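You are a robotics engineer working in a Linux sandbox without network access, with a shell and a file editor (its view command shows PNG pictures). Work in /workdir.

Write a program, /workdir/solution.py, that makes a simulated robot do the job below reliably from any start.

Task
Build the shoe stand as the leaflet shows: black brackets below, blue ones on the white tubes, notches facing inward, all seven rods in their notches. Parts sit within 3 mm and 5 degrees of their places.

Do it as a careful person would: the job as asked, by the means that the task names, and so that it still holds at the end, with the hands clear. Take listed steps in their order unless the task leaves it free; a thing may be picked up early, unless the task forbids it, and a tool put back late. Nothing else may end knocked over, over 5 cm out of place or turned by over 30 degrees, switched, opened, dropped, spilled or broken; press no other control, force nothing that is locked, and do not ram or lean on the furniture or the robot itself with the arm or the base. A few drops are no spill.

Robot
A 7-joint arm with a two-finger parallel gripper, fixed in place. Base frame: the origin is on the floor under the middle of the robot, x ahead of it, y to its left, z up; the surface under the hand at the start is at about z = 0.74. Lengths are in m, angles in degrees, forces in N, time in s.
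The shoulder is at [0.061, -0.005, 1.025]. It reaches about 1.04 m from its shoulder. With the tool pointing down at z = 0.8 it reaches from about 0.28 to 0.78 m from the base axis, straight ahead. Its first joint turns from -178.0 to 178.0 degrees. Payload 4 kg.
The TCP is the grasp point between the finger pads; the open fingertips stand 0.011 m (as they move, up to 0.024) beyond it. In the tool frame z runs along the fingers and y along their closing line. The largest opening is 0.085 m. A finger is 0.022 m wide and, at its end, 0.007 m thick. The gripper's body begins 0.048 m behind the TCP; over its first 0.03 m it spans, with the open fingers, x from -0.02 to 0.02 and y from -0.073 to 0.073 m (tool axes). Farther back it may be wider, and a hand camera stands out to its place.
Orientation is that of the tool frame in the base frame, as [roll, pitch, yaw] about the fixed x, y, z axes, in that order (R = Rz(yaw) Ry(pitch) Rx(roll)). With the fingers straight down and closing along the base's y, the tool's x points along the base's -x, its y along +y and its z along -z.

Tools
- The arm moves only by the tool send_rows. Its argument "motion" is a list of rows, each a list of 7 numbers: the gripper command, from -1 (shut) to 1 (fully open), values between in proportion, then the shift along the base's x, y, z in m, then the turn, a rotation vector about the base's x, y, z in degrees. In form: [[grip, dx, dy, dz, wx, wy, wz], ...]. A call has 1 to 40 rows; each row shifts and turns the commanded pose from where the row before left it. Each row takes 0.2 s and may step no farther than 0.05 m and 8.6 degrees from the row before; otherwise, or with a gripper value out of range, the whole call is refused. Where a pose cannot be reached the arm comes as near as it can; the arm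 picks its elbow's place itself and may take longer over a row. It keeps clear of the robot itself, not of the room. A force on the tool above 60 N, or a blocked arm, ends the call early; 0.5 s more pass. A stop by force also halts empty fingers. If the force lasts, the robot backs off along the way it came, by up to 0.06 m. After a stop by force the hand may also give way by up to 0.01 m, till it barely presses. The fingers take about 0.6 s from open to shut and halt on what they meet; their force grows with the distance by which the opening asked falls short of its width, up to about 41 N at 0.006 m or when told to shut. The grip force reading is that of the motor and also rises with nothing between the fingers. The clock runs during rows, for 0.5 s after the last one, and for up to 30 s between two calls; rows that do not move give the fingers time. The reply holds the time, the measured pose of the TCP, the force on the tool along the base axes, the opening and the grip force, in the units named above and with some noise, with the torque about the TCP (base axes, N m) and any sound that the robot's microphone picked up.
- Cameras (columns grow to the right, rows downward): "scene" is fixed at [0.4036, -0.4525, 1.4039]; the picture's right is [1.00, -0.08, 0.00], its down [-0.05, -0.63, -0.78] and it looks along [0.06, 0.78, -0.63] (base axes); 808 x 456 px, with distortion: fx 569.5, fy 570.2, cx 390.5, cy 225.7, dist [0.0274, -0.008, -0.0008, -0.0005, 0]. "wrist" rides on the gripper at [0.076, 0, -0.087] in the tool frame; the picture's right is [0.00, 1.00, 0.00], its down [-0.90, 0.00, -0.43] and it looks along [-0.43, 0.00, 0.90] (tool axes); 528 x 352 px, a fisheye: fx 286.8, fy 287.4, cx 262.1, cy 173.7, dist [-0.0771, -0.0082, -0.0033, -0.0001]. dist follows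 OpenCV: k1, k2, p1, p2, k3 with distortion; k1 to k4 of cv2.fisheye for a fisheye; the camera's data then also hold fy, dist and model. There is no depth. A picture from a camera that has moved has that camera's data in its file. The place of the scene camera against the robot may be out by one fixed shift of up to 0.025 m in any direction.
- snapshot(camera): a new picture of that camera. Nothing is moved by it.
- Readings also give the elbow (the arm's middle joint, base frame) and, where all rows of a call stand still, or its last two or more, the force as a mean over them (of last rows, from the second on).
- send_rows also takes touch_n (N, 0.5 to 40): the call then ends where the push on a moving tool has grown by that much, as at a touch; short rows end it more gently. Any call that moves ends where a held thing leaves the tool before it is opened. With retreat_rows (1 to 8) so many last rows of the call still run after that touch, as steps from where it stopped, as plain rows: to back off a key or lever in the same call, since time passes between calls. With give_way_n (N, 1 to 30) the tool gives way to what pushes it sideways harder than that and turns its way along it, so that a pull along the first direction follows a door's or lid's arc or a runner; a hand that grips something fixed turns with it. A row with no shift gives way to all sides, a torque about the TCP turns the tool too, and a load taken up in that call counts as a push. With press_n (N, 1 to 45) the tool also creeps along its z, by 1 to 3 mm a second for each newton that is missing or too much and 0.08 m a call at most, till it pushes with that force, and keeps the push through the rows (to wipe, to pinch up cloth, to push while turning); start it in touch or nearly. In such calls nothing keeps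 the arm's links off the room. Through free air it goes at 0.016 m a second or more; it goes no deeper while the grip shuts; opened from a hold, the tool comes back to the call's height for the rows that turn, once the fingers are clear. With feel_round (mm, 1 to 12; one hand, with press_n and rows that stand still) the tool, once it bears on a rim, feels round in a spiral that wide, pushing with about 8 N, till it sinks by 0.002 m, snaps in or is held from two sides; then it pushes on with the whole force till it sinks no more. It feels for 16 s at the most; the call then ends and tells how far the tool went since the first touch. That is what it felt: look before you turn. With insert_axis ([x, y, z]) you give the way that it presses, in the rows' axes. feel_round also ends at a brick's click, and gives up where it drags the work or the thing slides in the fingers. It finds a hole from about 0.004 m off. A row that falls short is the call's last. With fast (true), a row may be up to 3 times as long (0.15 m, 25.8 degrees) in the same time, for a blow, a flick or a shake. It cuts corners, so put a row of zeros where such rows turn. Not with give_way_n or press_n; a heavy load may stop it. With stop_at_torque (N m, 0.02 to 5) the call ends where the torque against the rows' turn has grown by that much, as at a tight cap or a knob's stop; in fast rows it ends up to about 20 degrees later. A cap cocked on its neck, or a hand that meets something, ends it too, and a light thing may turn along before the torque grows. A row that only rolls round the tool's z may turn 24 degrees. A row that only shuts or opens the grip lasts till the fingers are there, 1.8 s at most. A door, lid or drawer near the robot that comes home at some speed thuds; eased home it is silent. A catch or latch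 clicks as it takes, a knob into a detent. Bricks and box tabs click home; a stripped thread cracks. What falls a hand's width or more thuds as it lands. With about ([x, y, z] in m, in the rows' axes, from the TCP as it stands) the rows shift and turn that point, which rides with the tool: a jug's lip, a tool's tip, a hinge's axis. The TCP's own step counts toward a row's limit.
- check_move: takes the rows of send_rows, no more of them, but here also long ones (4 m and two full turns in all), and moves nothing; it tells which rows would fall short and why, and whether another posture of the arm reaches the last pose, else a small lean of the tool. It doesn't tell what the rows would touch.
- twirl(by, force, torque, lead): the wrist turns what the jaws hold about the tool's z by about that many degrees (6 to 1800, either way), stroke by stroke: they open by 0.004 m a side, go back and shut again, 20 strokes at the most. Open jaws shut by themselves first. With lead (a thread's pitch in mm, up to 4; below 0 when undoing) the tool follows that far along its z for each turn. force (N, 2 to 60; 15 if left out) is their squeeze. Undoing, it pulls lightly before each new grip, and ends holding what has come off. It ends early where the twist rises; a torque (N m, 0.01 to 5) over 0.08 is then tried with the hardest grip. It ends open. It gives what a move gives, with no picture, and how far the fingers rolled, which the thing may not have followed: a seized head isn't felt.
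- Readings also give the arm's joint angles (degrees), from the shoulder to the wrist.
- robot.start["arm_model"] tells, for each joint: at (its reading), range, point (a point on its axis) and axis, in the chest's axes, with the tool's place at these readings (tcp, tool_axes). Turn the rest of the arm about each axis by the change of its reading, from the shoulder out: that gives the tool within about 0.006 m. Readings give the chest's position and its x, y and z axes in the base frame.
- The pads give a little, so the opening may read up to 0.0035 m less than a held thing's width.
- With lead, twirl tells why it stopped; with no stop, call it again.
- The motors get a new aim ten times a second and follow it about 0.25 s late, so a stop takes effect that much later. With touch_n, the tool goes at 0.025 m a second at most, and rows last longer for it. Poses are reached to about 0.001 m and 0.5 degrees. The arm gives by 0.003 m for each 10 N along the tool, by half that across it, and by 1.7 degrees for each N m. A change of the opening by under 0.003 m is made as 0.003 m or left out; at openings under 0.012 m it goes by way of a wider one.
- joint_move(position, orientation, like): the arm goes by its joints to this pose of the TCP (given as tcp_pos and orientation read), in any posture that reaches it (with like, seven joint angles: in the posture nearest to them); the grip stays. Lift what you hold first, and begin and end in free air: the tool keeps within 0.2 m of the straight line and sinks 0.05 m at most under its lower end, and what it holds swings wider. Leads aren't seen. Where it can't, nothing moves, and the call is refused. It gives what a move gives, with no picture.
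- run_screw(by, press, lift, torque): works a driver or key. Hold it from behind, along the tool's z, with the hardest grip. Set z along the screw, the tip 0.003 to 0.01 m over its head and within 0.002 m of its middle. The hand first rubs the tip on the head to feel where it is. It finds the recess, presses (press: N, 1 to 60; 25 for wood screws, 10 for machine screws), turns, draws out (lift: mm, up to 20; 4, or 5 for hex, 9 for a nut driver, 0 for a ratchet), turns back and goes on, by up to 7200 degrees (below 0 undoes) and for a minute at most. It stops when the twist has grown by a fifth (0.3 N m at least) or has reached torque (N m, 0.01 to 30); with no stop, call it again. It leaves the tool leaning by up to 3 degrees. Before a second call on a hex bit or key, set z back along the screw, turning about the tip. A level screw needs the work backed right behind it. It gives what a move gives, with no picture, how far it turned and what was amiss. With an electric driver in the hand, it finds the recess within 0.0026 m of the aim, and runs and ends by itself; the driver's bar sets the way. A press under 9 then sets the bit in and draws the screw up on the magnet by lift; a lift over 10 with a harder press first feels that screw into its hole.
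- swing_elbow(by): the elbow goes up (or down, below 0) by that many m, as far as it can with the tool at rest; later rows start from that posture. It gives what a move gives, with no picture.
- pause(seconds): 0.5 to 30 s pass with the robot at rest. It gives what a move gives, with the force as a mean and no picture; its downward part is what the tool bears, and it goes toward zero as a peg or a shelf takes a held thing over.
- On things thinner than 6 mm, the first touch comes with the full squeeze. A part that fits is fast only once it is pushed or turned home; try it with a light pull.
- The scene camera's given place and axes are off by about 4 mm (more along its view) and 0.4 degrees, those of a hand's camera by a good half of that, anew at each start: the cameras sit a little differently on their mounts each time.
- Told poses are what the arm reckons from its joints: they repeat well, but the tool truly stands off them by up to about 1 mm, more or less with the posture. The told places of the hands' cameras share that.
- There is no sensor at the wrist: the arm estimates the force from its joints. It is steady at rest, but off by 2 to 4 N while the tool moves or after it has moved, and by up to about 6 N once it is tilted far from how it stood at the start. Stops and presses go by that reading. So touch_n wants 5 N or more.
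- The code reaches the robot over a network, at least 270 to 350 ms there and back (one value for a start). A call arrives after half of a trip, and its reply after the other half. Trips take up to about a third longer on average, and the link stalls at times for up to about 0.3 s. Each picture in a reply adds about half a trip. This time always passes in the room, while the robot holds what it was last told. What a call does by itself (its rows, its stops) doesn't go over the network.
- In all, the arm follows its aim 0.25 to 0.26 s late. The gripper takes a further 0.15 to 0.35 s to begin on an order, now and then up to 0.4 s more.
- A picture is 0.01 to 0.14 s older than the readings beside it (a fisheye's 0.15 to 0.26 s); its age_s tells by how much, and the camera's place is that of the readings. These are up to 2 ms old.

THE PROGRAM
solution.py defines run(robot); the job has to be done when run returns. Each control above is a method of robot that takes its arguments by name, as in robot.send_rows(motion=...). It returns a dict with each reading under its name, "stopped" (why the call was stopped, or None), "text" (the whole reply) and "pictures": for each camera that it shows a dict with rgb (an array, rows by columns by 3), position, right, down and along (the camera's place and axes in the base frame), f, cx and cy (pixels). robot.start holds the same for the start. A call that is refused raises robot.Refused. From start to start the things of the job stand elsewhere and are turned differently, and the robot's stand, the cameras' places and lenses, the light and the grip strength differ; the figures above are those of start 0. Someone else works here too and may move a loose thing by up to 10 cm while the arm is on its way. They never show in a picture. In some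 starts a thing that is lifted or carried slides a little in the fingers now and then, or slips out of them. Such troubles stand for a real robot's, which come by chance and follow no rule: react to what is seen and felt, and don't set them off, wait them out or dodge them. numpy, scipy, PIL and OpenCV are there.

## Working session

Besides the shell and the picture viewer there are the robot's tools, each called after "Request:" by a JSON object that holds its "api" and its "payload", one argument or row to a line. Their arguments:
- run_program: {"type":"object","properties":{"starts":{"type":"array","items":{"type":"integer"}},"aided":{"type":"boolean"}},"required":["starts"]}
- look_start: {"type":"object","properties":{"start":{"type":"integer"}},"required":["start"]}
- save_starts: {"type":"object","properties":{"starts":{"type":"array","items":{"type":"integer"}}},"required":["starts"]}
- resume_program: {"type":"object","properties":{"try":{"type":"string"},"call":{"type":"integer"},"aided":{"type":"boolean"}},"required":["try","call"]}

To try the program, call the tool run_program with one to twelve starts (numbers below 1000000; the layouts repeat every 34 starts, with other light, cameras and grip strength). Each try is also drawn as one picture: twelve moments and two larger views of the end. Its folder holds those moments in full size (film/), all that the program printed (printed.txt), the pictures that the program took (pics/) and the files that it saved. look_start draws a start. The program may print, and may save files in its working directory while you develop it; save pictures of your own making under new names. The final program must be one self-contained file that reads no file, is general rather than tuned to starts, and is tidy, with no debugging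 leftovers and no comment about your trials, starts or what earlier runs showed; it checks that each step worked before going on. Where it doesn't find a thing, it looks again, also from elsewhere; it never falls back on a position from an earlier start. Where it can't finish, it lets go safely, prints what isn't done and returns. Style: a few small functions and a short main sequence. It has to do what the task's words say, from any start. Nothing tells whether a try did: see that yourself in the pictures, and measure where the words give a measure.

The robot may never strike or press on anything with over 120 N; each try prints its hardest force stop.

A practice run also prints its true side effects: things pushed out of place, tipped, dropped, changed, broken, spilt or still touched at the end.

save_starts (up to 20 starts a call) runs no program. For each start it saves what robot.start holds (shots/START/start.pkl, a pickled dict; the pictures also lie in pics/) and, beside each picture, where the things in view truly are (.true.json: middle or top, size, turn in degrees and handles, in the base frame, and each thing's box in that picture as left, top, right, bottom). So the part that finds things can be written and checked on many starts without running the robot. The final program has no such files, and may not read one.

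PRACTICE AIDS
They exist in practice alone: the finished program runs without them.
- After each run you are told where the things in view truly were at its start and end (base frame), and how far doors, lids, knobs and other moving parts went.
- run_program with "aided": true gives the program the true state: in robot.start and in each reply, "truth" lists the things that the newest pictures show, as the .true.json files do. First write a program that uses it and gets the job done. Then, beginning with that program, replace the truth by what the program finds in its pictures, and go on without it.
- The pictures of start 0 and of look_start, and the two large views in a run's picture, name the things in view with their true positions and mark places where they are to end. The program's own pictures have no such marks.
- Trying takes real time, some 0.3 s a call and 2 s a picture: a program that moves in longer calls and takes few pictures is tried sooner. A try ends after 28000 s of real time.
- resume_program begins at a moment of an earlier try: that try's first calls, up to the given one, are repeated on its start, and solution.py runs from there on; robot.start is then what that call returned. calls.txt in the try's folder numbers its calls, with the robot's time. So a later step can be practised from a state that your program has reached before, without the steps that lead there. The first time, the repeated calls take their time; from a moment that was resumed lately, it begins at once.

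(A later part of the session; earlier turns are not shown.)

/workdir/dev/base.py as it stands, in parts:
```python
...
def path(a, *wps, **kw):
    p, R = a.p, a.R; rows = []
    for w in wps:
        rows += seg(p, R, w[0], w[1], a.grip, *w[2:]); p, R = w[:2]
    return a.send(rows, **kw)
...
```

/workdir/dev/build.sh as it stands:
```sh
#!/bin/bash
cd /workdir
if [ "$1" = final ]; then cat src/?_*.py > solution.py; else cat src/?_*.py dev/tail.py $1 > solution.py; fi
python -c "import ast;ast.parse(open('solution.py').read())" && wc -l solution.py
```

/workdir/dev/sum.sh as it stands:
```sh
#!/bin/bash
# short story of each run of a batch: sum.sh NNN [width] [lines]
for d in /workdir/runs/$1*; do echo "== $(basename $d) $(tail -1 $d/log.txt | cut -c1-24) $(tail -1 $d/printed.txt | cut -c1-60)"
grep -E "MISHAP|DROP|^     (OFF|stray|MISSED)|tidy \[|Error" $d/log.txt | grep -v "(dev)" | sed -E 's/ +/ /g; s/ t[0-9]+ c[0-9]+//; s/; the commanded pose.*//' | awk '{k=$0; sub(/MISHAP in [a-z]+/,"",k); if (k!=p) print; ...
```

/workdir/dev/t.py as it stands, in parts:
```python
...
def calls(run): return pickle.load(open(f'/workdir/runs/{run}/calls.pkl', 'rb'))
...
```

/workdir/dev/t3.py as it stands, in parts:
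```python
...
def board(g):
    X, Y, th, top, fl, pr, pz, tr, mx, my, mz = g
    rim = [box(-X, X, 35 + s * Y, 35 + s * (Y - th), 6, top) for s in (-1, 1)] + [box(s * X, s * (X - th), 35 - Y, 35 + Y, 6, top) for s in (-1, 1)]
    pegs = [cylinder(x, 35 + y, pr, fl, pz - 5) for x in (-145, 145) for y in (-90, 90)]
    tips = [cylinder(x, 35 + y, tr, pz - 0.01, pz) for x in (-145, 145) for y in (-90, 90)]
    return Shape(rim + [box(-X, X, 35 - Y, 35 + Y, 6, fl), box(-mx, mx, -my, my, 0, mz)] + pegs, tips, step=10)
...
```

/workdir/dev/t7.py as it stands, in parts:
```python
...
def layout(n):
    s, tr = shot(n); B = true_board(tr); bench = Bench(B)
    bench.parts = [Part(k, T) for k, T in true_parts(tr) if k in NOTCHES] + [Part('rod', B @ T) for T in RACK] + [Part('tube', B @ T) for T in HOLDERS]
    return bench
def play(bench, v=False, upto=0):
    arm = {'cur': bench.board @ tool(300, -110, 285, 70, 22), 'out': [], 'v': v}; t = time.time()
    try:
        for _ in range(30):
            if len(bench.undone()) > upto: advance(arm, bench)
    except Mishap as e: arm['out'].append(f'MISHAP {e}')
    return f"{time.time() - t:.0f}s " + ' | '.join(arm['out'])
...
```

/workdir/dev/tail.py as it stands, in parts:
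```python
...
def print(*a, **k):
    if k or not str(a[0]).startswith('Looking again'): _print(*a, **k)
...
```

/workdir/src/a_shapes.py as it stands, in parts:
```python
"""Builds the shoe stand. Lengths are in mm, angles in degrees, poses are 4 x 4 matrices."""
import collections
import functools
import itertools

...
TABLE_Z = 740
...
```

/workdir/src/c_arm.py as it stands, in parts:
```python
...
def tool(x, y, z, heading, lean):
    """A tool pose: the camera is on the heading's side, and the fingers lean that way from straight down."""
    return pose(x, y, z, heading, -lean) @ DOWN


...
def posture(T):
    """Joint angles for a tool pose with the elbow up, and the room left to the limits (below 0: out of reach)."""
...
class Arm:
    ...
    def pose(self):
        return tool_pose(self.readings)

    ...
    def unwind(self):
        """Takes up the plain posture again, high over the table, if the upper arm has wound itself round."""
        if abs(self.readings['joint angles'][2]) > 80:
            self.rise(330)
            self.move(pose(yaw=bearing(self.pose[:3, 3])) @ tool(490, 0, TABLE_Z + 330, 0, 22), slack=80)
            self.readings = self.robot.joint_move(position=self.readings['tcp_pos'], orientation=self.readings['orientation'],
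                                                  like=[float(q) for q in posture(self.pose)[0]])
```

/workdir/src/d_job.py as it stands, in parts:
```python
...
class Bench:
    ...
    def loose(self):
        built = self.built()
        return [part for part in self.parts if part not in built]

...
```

```bash
cd /workdir && sed -n 1,32p runs/008_start1/log.txt | cut -c1-220
```

```text
[0 t0 c0] find_board 
[2 t1 c1]       fit board 1 v [444.   27.8 750.6] rpy[  0.    0.2 -89.5] moved [-7.8 -4.  10.6  0.   0.2  0.5] q 0.38 
[4 t9 c2]       fit board 1 v [440.2  24.4 743.5] rpy[ -0.   0. -90.] moved [-4.4  0.2  3.5 -0.   0.  -0. ] q 0.44 
[8 t22 c2] joint_move [3.5, 3.5, -1.3, 126.0, 3.6, 28.9, -7.3]
[11 t26 c4] find_board -> [440.1  24.5 740.5  -0.    0.  -90.1] mount [0.04, -1.44, 2.4, -0.13, 0.01, 0.04]
[11 t26 c4] survey 
[19 t44 c4] joint_move [6.9, -5.2, 1.2, 121.0, 3.8, 42.3, -8.1]
[21 t47 c4] Traceback (most recent call last):
  File "solution.py", line 864, in run
    try: _run(_Proxy(robot))
         ~~~~^^^^^^^^^^^^^^^
  File "solution.py", line 799, in run
    survey(arm, bench)
    ~~~~~~^^^^^^^^^^^^
  File "solution.py", line 848, in g
    try: r = f(*a, **k)
             ~^^^^^^^^^
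  File "solution.py", line 705, in survey
    views += [look_from(arm, bench.board, x, y, 280) for x, y in spots]
              ~~~~~~~~~^^^^^^^^^^^^^^^^^^^^^^^^^^^^^
  File "solution.py", line 674, in look_from
    arm.raise_elbow()
    ~~~~~~~~~~~~~~~^^
  File "solution.py", line 474, in raise_elbow
    self.readings = self.robot.joint_move(position=self.readings['tcp_pos'], orientation=self.readings['orientation'],
                    ~~~~~~~~~~~~~~~~~~~~~^^^^^^^^^^^^^^^^^^^^^^^^^^^^^^^^^^^^^^^^^^^^^^^^^^^^^^^^^^^^^^^^^^^^^^^^^^^^^
                                          like=[float(q) for q in posture(self.pose)[0]])
                                          ^^^^^^^^^^^^^^^^^^^^^^^^^^^^^^^^^^^^^^^^^^^^^^^
  File "solution.py", line 828, in call
    r = getattr(s._r, name)(**kw)
    return self._answer()
```

```bash
cd /workdir && sed -n 32,42p runs/008_start1/log.txt | cut -c1-420; sed -n 20,24p runs/008_start1/calls.txt; python - <<'EOF'
import sys; sys.path.insert(0,'/workdir/dev')
from t import *
start,cs=calls('008_start1')
for i,(n,k,r) in enumerate(cs,1):
    if 'joint angles' in r: print(i,n,r['time_s'],r['joint angles'],r['tcp_pos'],r['orientation'], k.get('like') and np.round(k['like']))
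EOF
```

```text
    return self._answer()
           ~~~~~~~~~~~~^^
Refused: it found no way there; nothing moved

[21 t47 c4] END
20 44.2 s snapshot
21 46.6 s send_rows
1 send_rows 1.1 [-21.3, 22.5, -57.9, 87.1, 19.2, 80.9, 142.5] [0.4451, 0.1303, 1.0591] [180.0, 0.1, -179.9] None
3 send_rows 8.7 [-25.2, -2.4, -29.0, 113.9, 0.1, 46.4, -3.5] [0.4452, 0.0285, 1.041] [-179.9, -21.9, 0.5] None
5 send_rows 14.1 [5.3, 25.5, -19.3, 98.0, 30.4, 70.6, -127.2] [0.4708, 0.0242, 0.954] [179.7, -22.4, -90.0] None
7 send_rows 18.8 [-34.9, 6.1, -42.5, 125.1, 13.5, 29.5, -17.0] [0.4407, 0.0233, 0.9567] [179.9, -21.7, 0.2] None
8 joint_move 21.8 [3.5, 3.5, -1.3, 126.0, 3.6, 28.9, -7.3] [0.4412, 0.0233, 0.957] [180.0, -21.7, 0.3] [  5.   3.   0. 126.   4.  29.  -8.]
10 send_rows 26.5 [-24.4, 23.1, -16.1, 101.0, -17.7, 61.7, 108.1] [0.4698, 0.0254, 0.9553] [-179.8, -22.1, 89.6] None
12 send_rows 30.1 [-24.8, 18.7, -16.2, 94.1, -17.4, 72.3, 104.8] [0.4692, 0.0243, 1.0198] [-179.9, -22.0, 89.6] None
13 send_rows 31.1 [-24.8, 18.8, -16.2, 94.1, -17.4, 72.3, 104.8] [0.4692, 0.0244, 1.0195] [-179.8, -22.1, 89.6] None
14 send_rows 35.4 [70.3, 17.8, 13.1, 94.3, 17.3, 57.8, -66.0] [0.3812, 0.3662, 1.0211] [179.8, -21.9, 0.2] None
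16 send_rows 37.8 [68.6, -7.0, 12.0, 122.3, 24.4, 54.5, -69.2] [0.3104, 0.1939, 1.0208] [-179.9, -22.0, -0.2] None
18 send_rows 40.5 [60.3, -9.8, 47.6, 121.9, 17.1, 44.2, -21.9] [0.4207, 0.0244, 1.0205] [179.7, -22.0, 0.1] None
19 joint_move 44.0 [6.9, -5.2, 1.2, 121.0, 3.8, 42.3, -8.1] [0.4206, 0.0243, 1.0205] [179.7, -22.2, 0.0] [  6.  -5.   0. 121.   4.  42.  -8.]
21 send_rows 46.6 [0.4, -17.4, 35.2, 127.4, -3.2, 48.7, 37.0] [0.31, -0.1452, 1.0203] [179.7, -21.9, 0.2] None
```

```bash
cd /workdir && python - <<'EOF'
p='src/c_arm.py'; s=open(p).read()
s=s.replace('''tool(490, 0, TABLE_Z + 330, 0, 22), slack=80)
            self.readings = self.robot.joint_move(position=self.readings['tcp_pos'], orientation=self.readings['orientation'],
                                                  like=[float(q) for q in posture(self.pose)[0]])
''','''tool(510, 0, TABLE_Z + 330, 0, 22), slack=80)
            with contextlib.suppress(self.robot.Refused):
                self.readings = self.robot.joint_move(position=self.readings['tcp_pos'], orientation=self.readings['orientation'],
                                                      like=[float(q) for q in posture(self.pose)[0]])
''')
open(p,'w').write(s)
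p='src/a_shapes.py'; s=open(p).read()
s=s.replace("import collections\n","import collections\nimport contextlib\n")
open(p,'w').write(s)
EOF
dev/build.sh
```

```text
1209 solution.py
```

Request:
{"api": "resume_program", "payload": {
  "try": "016_start24",
  "call": 310,
  "aided": true
}}

```text
start 24: the program ran to its end; ended at 950 s after 174 calls; force stops 0; side effects: none; picture: runs/017_start24/film.png
truly, at the start (base frame, m): lower bracket middle [0.395, -0.303, 0.774], turned -90.0 degrees; lower bracket middle [0.395, -0.359, 0.774], turned 90.0 degrees; shelf rod middle [0.44, 0.145, 0.762], turned 0.0 degrees; shelf rod middle [0.44, 0.177, 0.762], turned 0.0 degrees; shelf rod middle [0.44, 0.209, 0.762], turned 0.0 degrees; upright tube middle [0.565, -0.303, 0.821], turned -90.0 degrees; upright tube middle [0.565, -0.359, 0.821], turned -90.0 degrees; upright tube middle [0.565, -0.415, 0.821], turned -90.0 degrees; upright tube middle [0.565, -0.471, 0.821], turned -90.0 degrees; upper bracket middle [0.395, -0.415, 0.774], turned -90.0 degrees; upper bracket middle [0.395, -0.471, 0.774], turned 90.0 degrees; shelf rod middle [0.44, 0.241, 0.762], turned 0.0 degrees; shelf rod middle [0.44, 0.273, 0.762], turned 0.0 degrees; shelf rod middle [0.44, 0.305, 0.762], turned 0.0 degrees; shelf rod middle [0.44, 0.337, 0.762], turned 0.0 degrees; shoe stand kit board middle [0.44, -0.075, 0.755], turned -90.0 degrees
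truly, at the end (base frame, m): lower bracket middle [0.476, 0.07, 0.778], turned -90.0 degrees; lower bracket middle [0.476, -0.22, 0.778], turned 90.0 degrees; shelf rod middle [0.528, -0.076, 0.786], turned -90.0 degrees; shelf rod middle [0.475, -0.076, 0.786], turned -90.0 degrees; shelf rod middle [0.424, -0.076, 0.786], turned -90.0 degrees; upright tube middle [0.566, 0.07, 0.855], turned -57.0 degrees; upright tube middle [0.386, 0.07, 0.855], turned -60.0 degrees; upright tube middle [0.386, -0.219, 0.855], turned -90.0 degrees; upright tube middle [0.566, -0.22, 0.855], turned -90.0 degrees; upper bracket middle [0.476, 0.069, 0.932], turned -90.0 degrees; upper bracket middle [0.387, -0.35, 0.774], turned 90.0 degrees; shelf rod middle [0.554, -0.061, 0.781], turned -85.0 degrees; shelf rod middle [0.509, -0.059, 0.779], turned -76.0 degrees; shelf rod middle [0.44, 0.305, 0.762], turned 0.0 degrees; shelf rod middle [0.44, 0.337, 0.762], turned 0.0 degrees
Not done: tube, blue, rod, rod, rod, rod
```

```bash
cd /workdir && dev/sum.sh 017 150 40; grep -E "joint_move|swing|survey ->|^\[.*\] (pick|place) " runs/017_start24/log.txt | cut -c1-170 | head -40
```

```text
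== 017_start24 [174 t950 c142] END Not done: tube, blue, rod, rod, rod, rod
 stray rod [-13.8 114. 41.7] ax[-174.6 80.6] true [-13.5 114. 41. ] yaw 5 tilt 45
 stray rod [-16.2 68.9 39. ] ax[-165.6 81.3] true [-15.5 69. 39. ] yaw 14 tilt 110
 OFF tube [-144. -54.4 130.1] ax[-13.5 1. ] true [-144.6 -54. 115. ] yaw 30 tilt 0
 MISSED tube true [145.5 125.9 114.9] yaw -0 tilt 0
[40] tidy ['rod', 'rod', 'tube', 'blue']
[60] tidy ['rod', 'rod', 'tube']
[60] MISHAP in tidy the rod cannot be taken
 stray rod [-13.6 113.7 41.5] ax[-174.8 80.7] true [-13.5 114. 41. ] yaw 5 tilt 45
 stray rod [-16.2 68.9 38.9] ax[-165.7 81.2] true [-15.5 69. 39. ] yaw 14 tilt 110
 OFF tube [-144.2 -54.4 130.1] ax[-9.3 1. ] true [-144.6 -54. 115. ] yaw 30 tilt 0
 MISSED tube true [145.5 125.9 114.9] yaw -0 tilt 0
[75] tidy ['rod', 'rod', 'tube']
[75] MISHAP in tidy the rod cannot be taken
 stray rod [-13.5 113.8 41.7] ax[-174.9 80.9] true [-13.5 114. 41. ] yaw 5 tilt 45
 stray rod [-16.3 69.1 39. ] ax[-165.6 81.2] true [-15.5 69. 39. ] yaw 14 tilt 110
 OFF tube [-144. -54.3 130. ] ax[-7.5 1. ] true [-144.6 -54. 115. ] yaw 30 tilt 0
 MISSED tube true [145.5 125.9 114.9] yaw -0 tilt 0
[89] tidy ['rod', 'rod', 'tube']
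[89] MISHAP in tidy the rod cannot be taken
 stray rod [-13.5 113.9 41.8] ax[-174.8 80.8] true [-13.5 114. 41. ] yaw 5 tilt 45
 stray rod [-16.3 69. 39.1] ax[-165.6 81.2] true [-15.5 69. 39. ] yaw 14 tilt 110
 OFF tube [-144. -54.3 130. ] ax[-6.5 1. ] true [-144.6 -54. 115. ] yaw 30 tilt 0
 MISSED tube true [145.5 125.9 114.9] yaw -0 tilt 0
[103] tidy ['rod', 'rod', 'tube']
[103] MISHAP in tidy the rod cannot be taken
 stray rod [-13.5 113.8 42. ] ax[-174.8 80.7] true [-13.5 114. 41. ] yaw 5 tilt 45
 stray rod [-16. 69.1 39.1] ax[-165.7 81.3] true [-15.5 69. 39. ] yaw 14 tilt 110
 OFF tube [-144. -54.1 129.9] ax[-6.3 1.1] true [-144.6 -54. 115. ] yaw 30 tilt 0
 MISSED tube true [145.5 125.9 114.9] yaw -0 tilt 0
[117] tidy ['rod', 'rod', 'tube']
[117] MISHAP in tidy the rod cannot be taken
 stray rod [-13.5 113.6 42. ] ax[-174.8 80.7] true [-13.5 114. 41. ] yaw 5 tilt 45
 stray rod [-16.1 68.9 39.4] ax[-165.7 81.3] true [-15.5 69. 39. ] yaw 14 tilt 110
 OFF tube [-144. -54.3 129.9] ax[-3.4 1.1] true [-144.6 -54. 115. ] yaw 30 tilt 0
 MISSED tube true [145.5 125.9 114.9] yaw -0 tilt 0
[131] tidy ['rod', 'rod', 'tube']
[131] MISHAP in tidy the rod cannot be taken
 stray rod [-13.5 113.6 42. ] ax[-174.9 80.7] true [-13.5 114. 41. ] yaw 5 tilt 45
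 stray rod [-16.2 68.9 39.2] ax[-165.7 81.4] true [-15.5 69. 39. ] yaw 14 tilt 110
 OFF tube [-143.9 -54.2 129.8] ax[-1. 1.1] true [-144.6 -54. 115. ] yaw 30 tilt 0
[4 t557 c1] joint_move [33.7, 5.3, 5.6, 100.7, 1.9, 52.4, -4.7]
[40 t629 c29] survey -> 15 parts, undone 5 pan [0. 0. 0.] rpy[-0.  0. -0.]
[46 t652 c34] pick blue [145.  35. 192.] rpy[  0.   0. 180.] cost 0.0 tool [145.  35. 204.] rpy[180. -20.  90.]
[50 t661 c34] place blue [275. -55.  34.] rpy[  0.   0. 180.] w 21.1 tool [275.  -54.8  46.4] rpy[180.  -20.1  90. ]
[75 t706 c46] survey -> 15 parts, undone 6 pan [0. 0. 0.] rpy[-0.  0. -0.]
[89 t738 c58] survey -> 15 parts, undone 6 pan [ 0.7  0.1 -0. ] rpy[0. 0. 0.]
[103 t771 c71] survey -> 15 parts, undone 6 pan [ 0.7  0.1 -0. ] rpy[0. 0. 0.]
[117 t803 c84] survey -> 15 parts, undone 6 pan [ 0.7  0.1 -0. ] rpy[0. 0. 0.]
[131 t836 c96] survey -> 15 parts, undone 6 pan [ 0.7  0.1 -0. ] rpy[0. 0. 0.]
[145 t869 c108] survey -> 15 parts, undone 6 pan [ 0.7  0.1 -0. ] rpy[0. 0. 0.]
[159 t903 c121] survey -> 15 parts, undone 6 pan [ 0.7  0.1 -0. ] rpy[0. 0. 0.]
[173 t935 c134] survey -> 15 parts, undone 6 pan [ 0.7  0.1 -0. ] rpy[0. 0. 0.]
```

View /workdir/runs/017_start24/film.png

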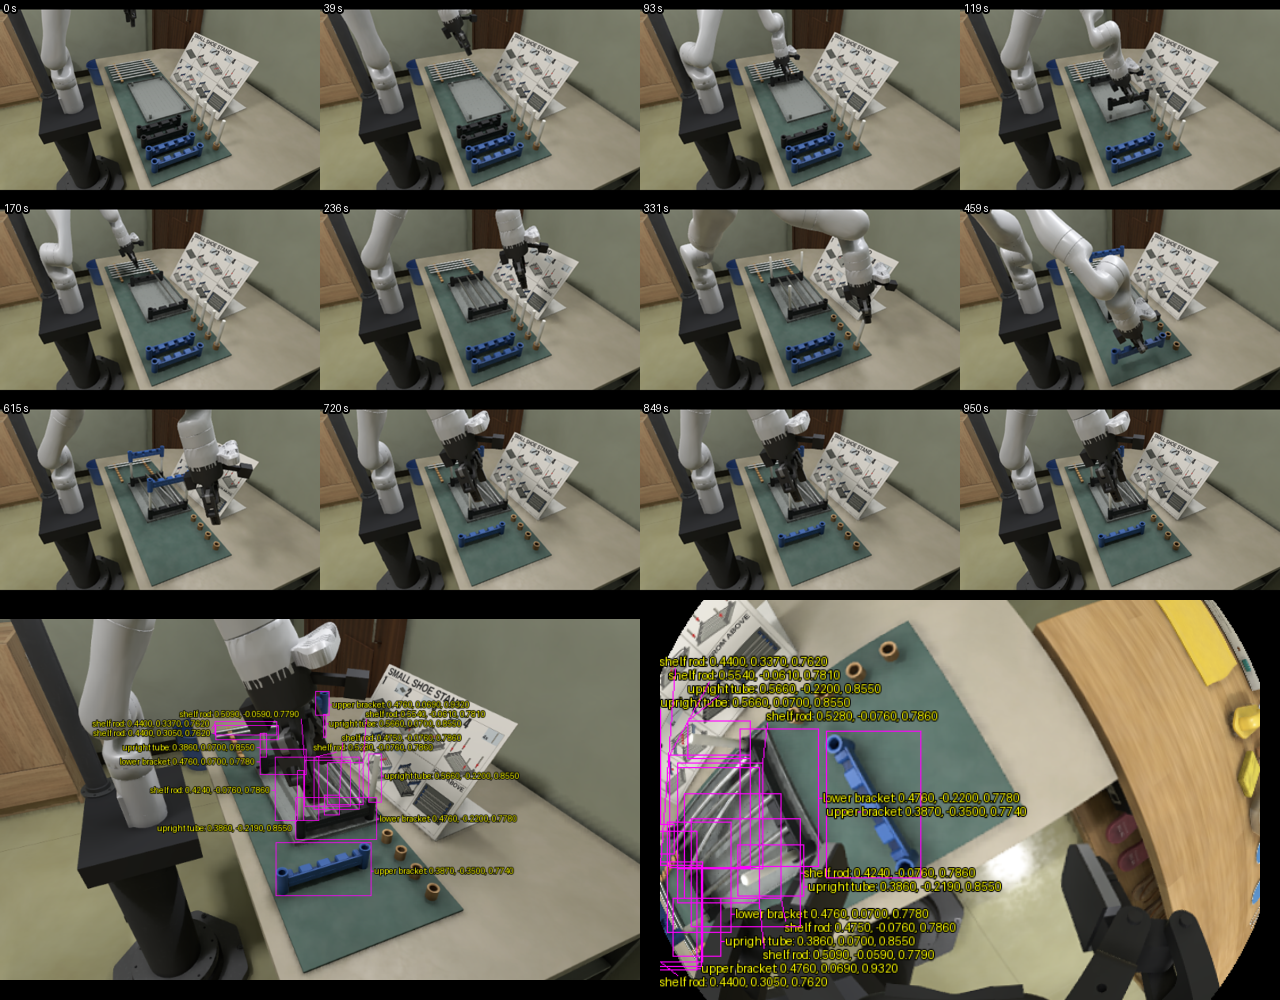

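```bash
cd /workdir && dev/sum.sh 016_start24 150 12; grep -E "survey ->|^\[.*\] (pick|place|release ->) |DROP" runs/016_start24/log.txt | cut -c1-150 | tail -22 | head -14; sed -n 1,30p dev/t19.py
```

```text
== 016_start24 [342 t585 c50] END Not done: rod, rod, rod
[211] DROP at [340.8 -45.9 102.2] rpy[179.5 -20.8 90.1]
[299] DROP at [-90.8 41. 292.4] rpy[178.5 -15.5 24.3]
[306] MISHAP in survey the arm fell short
[311] MISHAP in survey the arm fell short
[316] MISHAP in survey the arm fell short
[321] MISHAP in survey the arm fell short
[326] MISHAP in survey the arm fell short
[331] MISHAP in survey the arm fell short
[336] MISHAP in survey the arm fell short
[341] MISHAP in survey the arm fell short
[164 t291 c31] release -> tube [-145.7  -54.6  115. ] ax[-147.    0.] pan [-0.7  0.3  0. ] rpy[ 0. -0. -0.] undone 8
[169 t299 c32] pick tube [340. 125.  81.] ax[-89.6   0. ] cost 0.0 tool [340. 125. 141.] rpy[180. -20.  60.]
[173 t307 c32] place tube [144.3 -54.7 115. ] ax[-147.    0.] w 13.3 tool [144.2 -54.9 175.8] rpy[180. -20.  60.]
[183 t322 c33] release -> tube [144.3 -54.7 115. ] ax[-147.    0.] pan [-0.7  0.3  0. ] rpy[ 0. -0. -0.] undone 7
[188 t329 c33] pick tube [396. 125.  81.] ax[-89.7   0. ] cost 0.0 tool [396. 125. 141.] rpy[180. -20.  60.]
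[192 t337 c33] place tube [144.4 125.3 115. ] ax[-147.    0.] w 13.3 tool [144.5 125.3 175.3] rpy[180.  -20.4  60. ]
[202 t351 c34] release -> tube [144.4 125.3 115. ] ax[-147.    0.] pan [-0.7  0.3  0. ] rpy[ 0. -0. -0.] undone 6
[208 t361 c34] pick blue [341.1 -45.4  34.9] rpy[ 0.7 -0.6  0.1] cost 0.0 tool [341.  -45.6  46.9] rpy[179.4 -20.7  90.3]
[211 t368 c34] DROP at [340.8 -45.9 102.2] rpy[179.5 -20.8  90.1]
[230 t398 c44] survey -> 15 parts, undone 6 pan [-0.7  0.3  0. ] rpy[ 0. -0. -0.]
[235 t415 c45] pick blue [343.8 -46.   34.5] rpy[ 0.4 -0.2 -0.2] cost 0.0 tool [343.8 -46.1  46.5] rpy[179.8 -20.4  89.9]
[239 t423 c45] place blue [-145.6   35.4  192. ] rpy[ 0. -0. -0.] w 21.1 tool [-145.6   35.   204.2] rpy[180.  -20.1  90. ]
[250 t441 c46] release -> blue [-145.6   35.4  192. ] rpy[ 0. -0. -0.] pan [-0.7  0.3  0. ] rpy[ 0. -0. -0.] undone 5
[255 t451 c46] pick blue [396.5 -45.2  34.6] rpy[  -0.3    0.2 -180. ] cost 0.0 tool [396.5 -45.3  46.6] rpy[179.8 -20.3  90.1]
from t7 import *
rng=np.random.default_rng(int(sys.argv[1]))
def scenario(n, upto, kind, L):
    bench=layout(n); play(bench, upto=upto)
    part=[p for p in bench.loose() if p.kind==kind][0]
    for _ in range(200):
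        T=bench.board@L()
        if gap(bench,part.shape,[raised(T,1)],part)>0: break
    part.pose=T
    print(n,kind,loc(bench.board,T,kind),'::',play(bench,upto=upto-1))
U=rng.uniform
import warnings; warnings.simplefilter("ignore")
for i in range(4): scenario(rng.choice([0,16]),rng.choice([15,14]),'black',lambda:pose(U(-130,400),U(-140,140),rng.choice([17.8,21.8]),U(0,360))@pose(pitch=rng.choice([90,-90])))
for i in range(3): scenario(rng.choice([0,16]),rng.choice([6,5]),'blue',lambda:pose(U(-130,400),U(-140,140),rng.choice([34,38]),U(0,360))@pose(pitch=180))
for i in range(4): scenario(rng.choice([0,16]),rng.choice([10,7]),'tube',lambda:pose(U(-130,400),U(-140,140),rng.choice([12.5,16.5,58.5]),U(0,360))@pose(pitch=90))
for i in range(3): scenario(rng.choice([0,16]),rng.choice([4,1]),'rod',lambda:pose(U(-30,30),U(-40,100),rng.choice([16,58,60]),U(-30,30))@pose(pitch=90))
```

```bash
cd /workdir/dev && cat t7.py && cat > t31.py <<'EOF'
from t7 import *
import warnings; warnings.simplefilter("ignore")
def rodpose(x,y,z,b,t): return pose(x,y,z,b,t)
bench=layout(24); play(bench, upto=4)
rods=[p for p in bench.loose() if p.kind=='rod']
rods[0].pose=bench.board@rodpose(-13.8,114,41.7,-174.6,80.6)
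rods[1].pose=bench.board@rodpose(-16.2,68.9,39,-165.6,81.3)
t=time.time(); print(play(bench,upto=3), time.time()-t)
EOF
python t31.py
```

```text
from t import *
# planning only, on true layouts; optional stray
def sim_transfer(arm, bench, part, goals, limit=np.inf):
    ch = plan(bench, part, goals, limit)
    if not ch: return False
    grip, part.pose, goal = ch
    A, Z = part.pose @ grip.tool, goal @ grip.tool; B = bench.board; z = 0
    try:
        route(bench, arm['cur'], lookout(bench, A, grip.opening), grip.opening)
        bench.parts.remove(part)
        z = route(bench, raised(A, 55), raised(Z, 55), grip.width, (part.shape, inv(grip.tool)))[0][2, 3] - 740
    except Mishap: arm['out'].append('NOROUTE')
    if part not in bench.parts: bench.parts.append(part)
    h = lambda T: f"{round(bearing((inv(B) @ T)[:, 0]))}/{round(angle(T[:3, 2], -UP))}"
    arm['out'].append(f"{part.kind[:3]} c{grip.cost:.1f}" + (f" {h(A)}>{h(Z)} z{z:.0f}" if arm.get('v') else '') + (f" to {(inv(B) @ goal)[:3, 3].round()}" if limit > 100 else ''))
    part.pose = goal; arm['cur'] = lookout(bench, Z, grip.opening)
    return True
core.transfer = sim_transfer
def layout(n):
    s, tr = shot(n); B = true_board(tr); bench = Bench(B)
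    bench.parts = [Part(k, T) for k, T in true_parts(tr) if k in NOTCHES] + [Part('rod', B @ T) for T in RACK] + [Part('tube', B @ T) for T in HOLDERS]
    return bench
def play(bench, v=False, upto=0):
    arm = {'cur': bench.board @ tool(300, -110, 285, 70, 22), 'out': [], 'v': v}; t = time.time()
    try:
        for _ in range(30):
            if len(bench.undone()) > upto: advance(arm, bench)
    except Mishap as e: arm['out'].append(f'MISHAP {e}')
    return f"{time.time() - t:.0f}s " + ' | '.join(arm['out'])
if __name__ == '__main__':
    for n in map(int, sys.argv[1:]): print(n, play(layout(n), True))
16s blu c0.0 to [275. -55.  34.] | rod c1.3 to [-348.    0.   22.] | tub c0.0 to [284. 125.  81.] | blu c0.0 to [330. -55.  34.] | rod c1.4 to [-284.    0.   22.] | rod c0.0 to [-220.    0.   22.] | rod c0.0 | tub c0.0 | blu c0.0 | blu c0.0 | rod c0.0 16.447067260742188
```

```bash
cd /workdir && grep -E "^\[(26|27|28|29|30|31|32|33|34|35|36|37|38|39|40) .*fit tube" runs/017_start24/log.txt | sed -E 's/ +/ /g' | cut -c1-140 | head -50
```

```text
[30 t596 c14] fit tube 6 v [228. 124.6 81.1] ax[117.1 0. ] moved [ 0. -0.4 0.1 -0. -0. 0. ] q -0.02 s -50 
[30 t596 c14] fit tube 6 v [284. 125.2 81.2] ax[105.5 0.1] moved [ 0. 0.2 0.2 -0.1 -0. -0. ] q -0.01 s -46 
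[30 t596 c14] fit tube 6 v [340.2 124.8 80.9] ax[92. 0.] moved [ 0.2 -0.2 -0.1 -0. -0. -0. ] q -0.03 s -42 
[30 t596 c14] fit tube 6 v [396. 124.7 80.9] ax[43.4 0. ] moved [-0. -0.3 -0.1 -0. 0. 0. ] q -0.04 s -30 
[30 t596 c14] fit tube 6 v [-144.8 124.7 115.1] ax[-60. 0.2] moved [ 0.2 -0.3 0.1 0.1 0.1 -0. ] q 0.07 s -18 
[30 t596 c14] fit tube 6 v [-144. -54.7 115.3] ax[25.5 0. ] moved [ 1. 0.3 0.3 -0. 0. 0. ] q 0.25 s 40 
[30 t596 c14] fit tube 6 v [144.1 -55.1 115.1] ax[97.9 0.1] moved [-0.9 -0.1 0.1 -0.1 -0. 0. ] q 0.12 s 1 
[30 t596 c14] fit tube 6 v [145.4 124.6 114.7] ax[-80.6 0.2] moved [ 0.4 -0.4 -0.3 0.2 0. -0. ] q 0.10 s -8 
[30 t596 c15] fit tube 4 v [-77.5 172.6 4.4] ax[-179.1 89.1] moved [ 3.7 -1. 5.7 -0.5 0.5 0. ] q 0.22 s 54 
[30 t596 c15] fit tube 6 v [-77.3 171.9 5.3] ax[-179.3 88.9] moved [ 0.9 -0.7 -0.2 -0.2 0.2 -0. ] q 0.21 s 70 
[30 t596 c15] fit tube 4 v [-77.3 170.9 7.7] ax[-179.6 89.4] moved [-1.1 1.5 9.8 -0.4 -0.4 0. ] q 0.23 s 57 
[30 t596 c15] fit tube 6 v [-76.6 171.2 6.7] ax[-179.5 89. ] moved [-0.9 0.3 -0.7 0.1 0.4 0. ] q 0.21 s 70 
[30 t596 c15] fit tube 4 v [-76.7 167.1 14.9] ax[-0. 90.3] moved [ -1.8 -2.1 -14.5 -0.4 0.9 0. ] q 0.22 s 50 
[30 t596 c15] fit tube 6 v [-76.9 167.4 14.3] ax[-0.3 89.8] moved [-0.6 -0.2 -0.2 -0.3 0.5 0. ] q 0.21 s 67 
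[30 t596 c15] fit tube 4 v [-76.6 165.6 18.3] ax[-179.7 88.4] moved [-6.6 4.5 14.7 -0. 0.3 -0. ] q 0.20 s 41 
[30 t596 c15] fit tube 6 v [-84.9 166.3 16.9] ax[-179.8 88.6] moved [-1.6 0.8 8.3 -0.1 -0.2 -0. ] q 0.20 s 55 
[30 t596 c15] fit tube 4 v [-77.7 152.4 28.3] ax[ 2.8 86.6] moved [ -5.8 5.1 -17.2 0.1 2.4 -0. ] q 0.15 s 14 
[30 t596 c16] fit tube 6 v [-77.6 152. 27.6] ax[ 2.5 86.5] moved [-0.7 0.5 0.1 -0.3 0.2 -0. ] q 0.14 s 15 
[30 t596 c16] fit tube 4 v [-61.9 144.7 42.7] ax[-176.1 93.6] moved [-3. -9. 15.9 2.2 0.6 0. ] q 0.16 s 22 
[30 t596 c16] fit tube 6 v [-61.7 144.6 42.3] ax[-175.9 93. ] moved [-0.4 -0.1 -0.2 0.2 0.7 0. ] q 0.15 s 22 
[30 t596 c16] fit tube 6 v [-143.8 -54.7 115.5] ax[6.4 0. ] moved [ 0.1 0. 0.2 0. -0. 0. ] q 0.25 s 41 
[30 t596 c16] fit tube 6 v [-144.3 -54.6 123.1] ax[-21.3 0.3] moved [-0.4 0.1 7.8 0.1 0.3 0. ] q 0.33 s 56 
[30 t596 c16] fit tube 6 v [-145. -54.8 130.3] ax[-6. 1.1] moved [-1. -0.1 15. 0.1 1.1 -0. ] q 0.37 s 67 
[30 t596 c16] fit tube 6 v [228. 124.6 81.1] ax[117.1 0. ] moved [ 0. -0.4 0.1 -0. -0. 0. ] q -0.02 s -50 
[30 t596 c16] fit tube 6 v [284. 125.2 81.2] ax[105.5 0.1] moved [ 0. 0.2 0.2 -0.1 -0. -0. ] q -0.01 s -46 
[30 t596 c16] fit tube 6 v [340.2 124.8 80.9] ax[92. 0.] moved [ 0.2 -0.2 -0.1 -0. -0. -0. ] q -0.03 s -42 
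[30 t596 c16] fit tube 6 v [396. 124.7 80.9] ax[43.4 0. ] moved [-0. -0.3 -0.1 -0. 0. 0. ] q -0.04 s -30 
[30 t596 c16] fit tube 6 v [-144.8 124.7 115.1] ax[-60. 0.2] moved [ 0.2 -0.3 0.1 0.1 0.1 -0. ] q 0.07 s -18 
[30 t596 c16] fit tube 6 v [-143.9 -55. 115. ] ax[64.3 0.1] moved [ 1.1 -0. 0. -0.1 0. -0. ] q 0.29 s 28 
[30 t596 c16] fit tube 6 v [-143.3 -55.1 115.1] ax[54.9 0.2] moved [ 0.6 -0.1 0.1 -0.1 0.1 0. ] q 0.26 s 24 
[30 t596 c16] fit tube 6 v [-141.6 -55.4 110.4] ax[98.2 0.7] moved [ 2.3 -0.3 -4.7 -0.6 -0.1 -0. ] q 0.30 s 34 
[30 t596 c16] fit tube 6 v [-136.7 -51.1 115.1] ax[-149.3 4.9] moved [ 7.2 3.9 0.1 2.6 -4.3 -0. ] q 0.37 s 62 
[30 t596 c16] fit tube 6 v [228. 124.6 81.1] ax[117.1 0. ] moved [ 0. -0.4 0.1 -0. -0. 0. ] q -0.02 s -50 
[30 t596 c16] fit tube 6 v [284. 125.2 81.2] ax[105.5 0.1] moved [ 0. 0.2 0.2 -0.1 -0. -0. ] q -0.01 s -46 
[30 t596 c17] fit tube 6 v [340.2 124.8 80.9] ax[92. 0.] moved [ 0.2 -0.2 -0.1 -0. -0. -0. ] q -0.03 s -42 
[30 t596 c17] fit tube 6 v [396. 124.7 80.9] ax[43.4 0. ] moved [-0. -0.3 -0.1 -0. 0. 0. ] q -0.04 s -30 
[30 t596 c17] fit tube 6 v [-144.8 124.7 115.1] ax[-60. 0.2] moved [ 0.2 -0.3 0.1 0.1 0.1 -0. ] q 0.07 s -18 
[30 t596 c17] fit tube 6 v [144.1 -55.1 115.1] ax[97.9 0.1] moved [-0.9 -0.1 0.1 -0.1 -0. 0. ] q 0.12 s 1 
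[30 t596 c17] fit tube 6 v [145.4 124.6 114.7] ax[-80.6 0.2] moved [ 0.4 -0.4 -0.3 0.2 0. -0. ] q 0.10 s -8 
[30 t596 c17] fit tube 4 v [-77.5 172.6 4.4] ax[-179.1 89.1] moved [ 3.7 -1. 5.7 -0.5 0.5 0. ] q 0.22 s 54 
[30 t596 c17] fit tube 6 v [-77.3 171.9 5.3] ax[-179.3 88.9] moved [ 0.9 -0.7 -0.2 -0.2 0.2 -0. ] q 0.21 s 70 
[30 t596 c17] fit tube 4 v [-77.5 170.5 8.3] ax[ 0.7 91.2] moved [ -1. -1.5 -12.3 -0.1 0.2 0. ] q 0.23 s 56 
[30 t596 c17] fit tube 6 v [-76.7 171. 7.1] ax[ 0.8 91.5] moved [-1.2 -0.5 0.8 0.1 -0.3 -0. ] q 0.21 s 70 
[30 t596 c18] fit tube 4 v [-76.6 167. 15.2] ax[-179.9 89.4] moved [-2.1 2.3 14.5 -0.6 -1. 0. ] q 0.22 s 49 
[30 t596 c18] fit tube 6 v [-76.9 167.1 14.8] ax[179.9 89.9] moved [-0.4 0.1 0.2 -0.2 -0.5 0. ] q 0.21 s 65 
[30 t596 c18] fit tube 4 v [-77.1 164.9 19.7] ax[-179.4 87.9] moved [-5.7 4.4 15.1 -0.1 0.5 -0. ] q 0.19 s 37 
[30 t596 c18] fit tube 6 v [-84.5 165.6 18.5] ax[-179.4 87.9] moved [-1.5 0.8 7.4 -0. -0. -0. ] q 0.19 s 51 
[30 t596 c18] fit tube 4 v [-74.8 152. 29.2] ax[ 4.2 89.5] moved [ -5.3 5.5 -13.5 1.3 0.4 -0. ] q 0.14 s 10 
[30 t596 c18] fit tube 6 v [-74.7 151.3 29.3] ax[ 4.3 89.8] moved [ 0.2 0.7 0. 0. -0.3 0. ] q 0.13 s 10 
[30 t596 c18] fit tube 4 v [-62. 144.5 42.8] ax[ 3.7 86.2] moved [ -4.1 8.7 -17.4 2.3 -0.7 0. ] q 0.16 s 22 
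```

```bash
cd /workdir && dev/build.sh
```

```text
1209 solution.py
```

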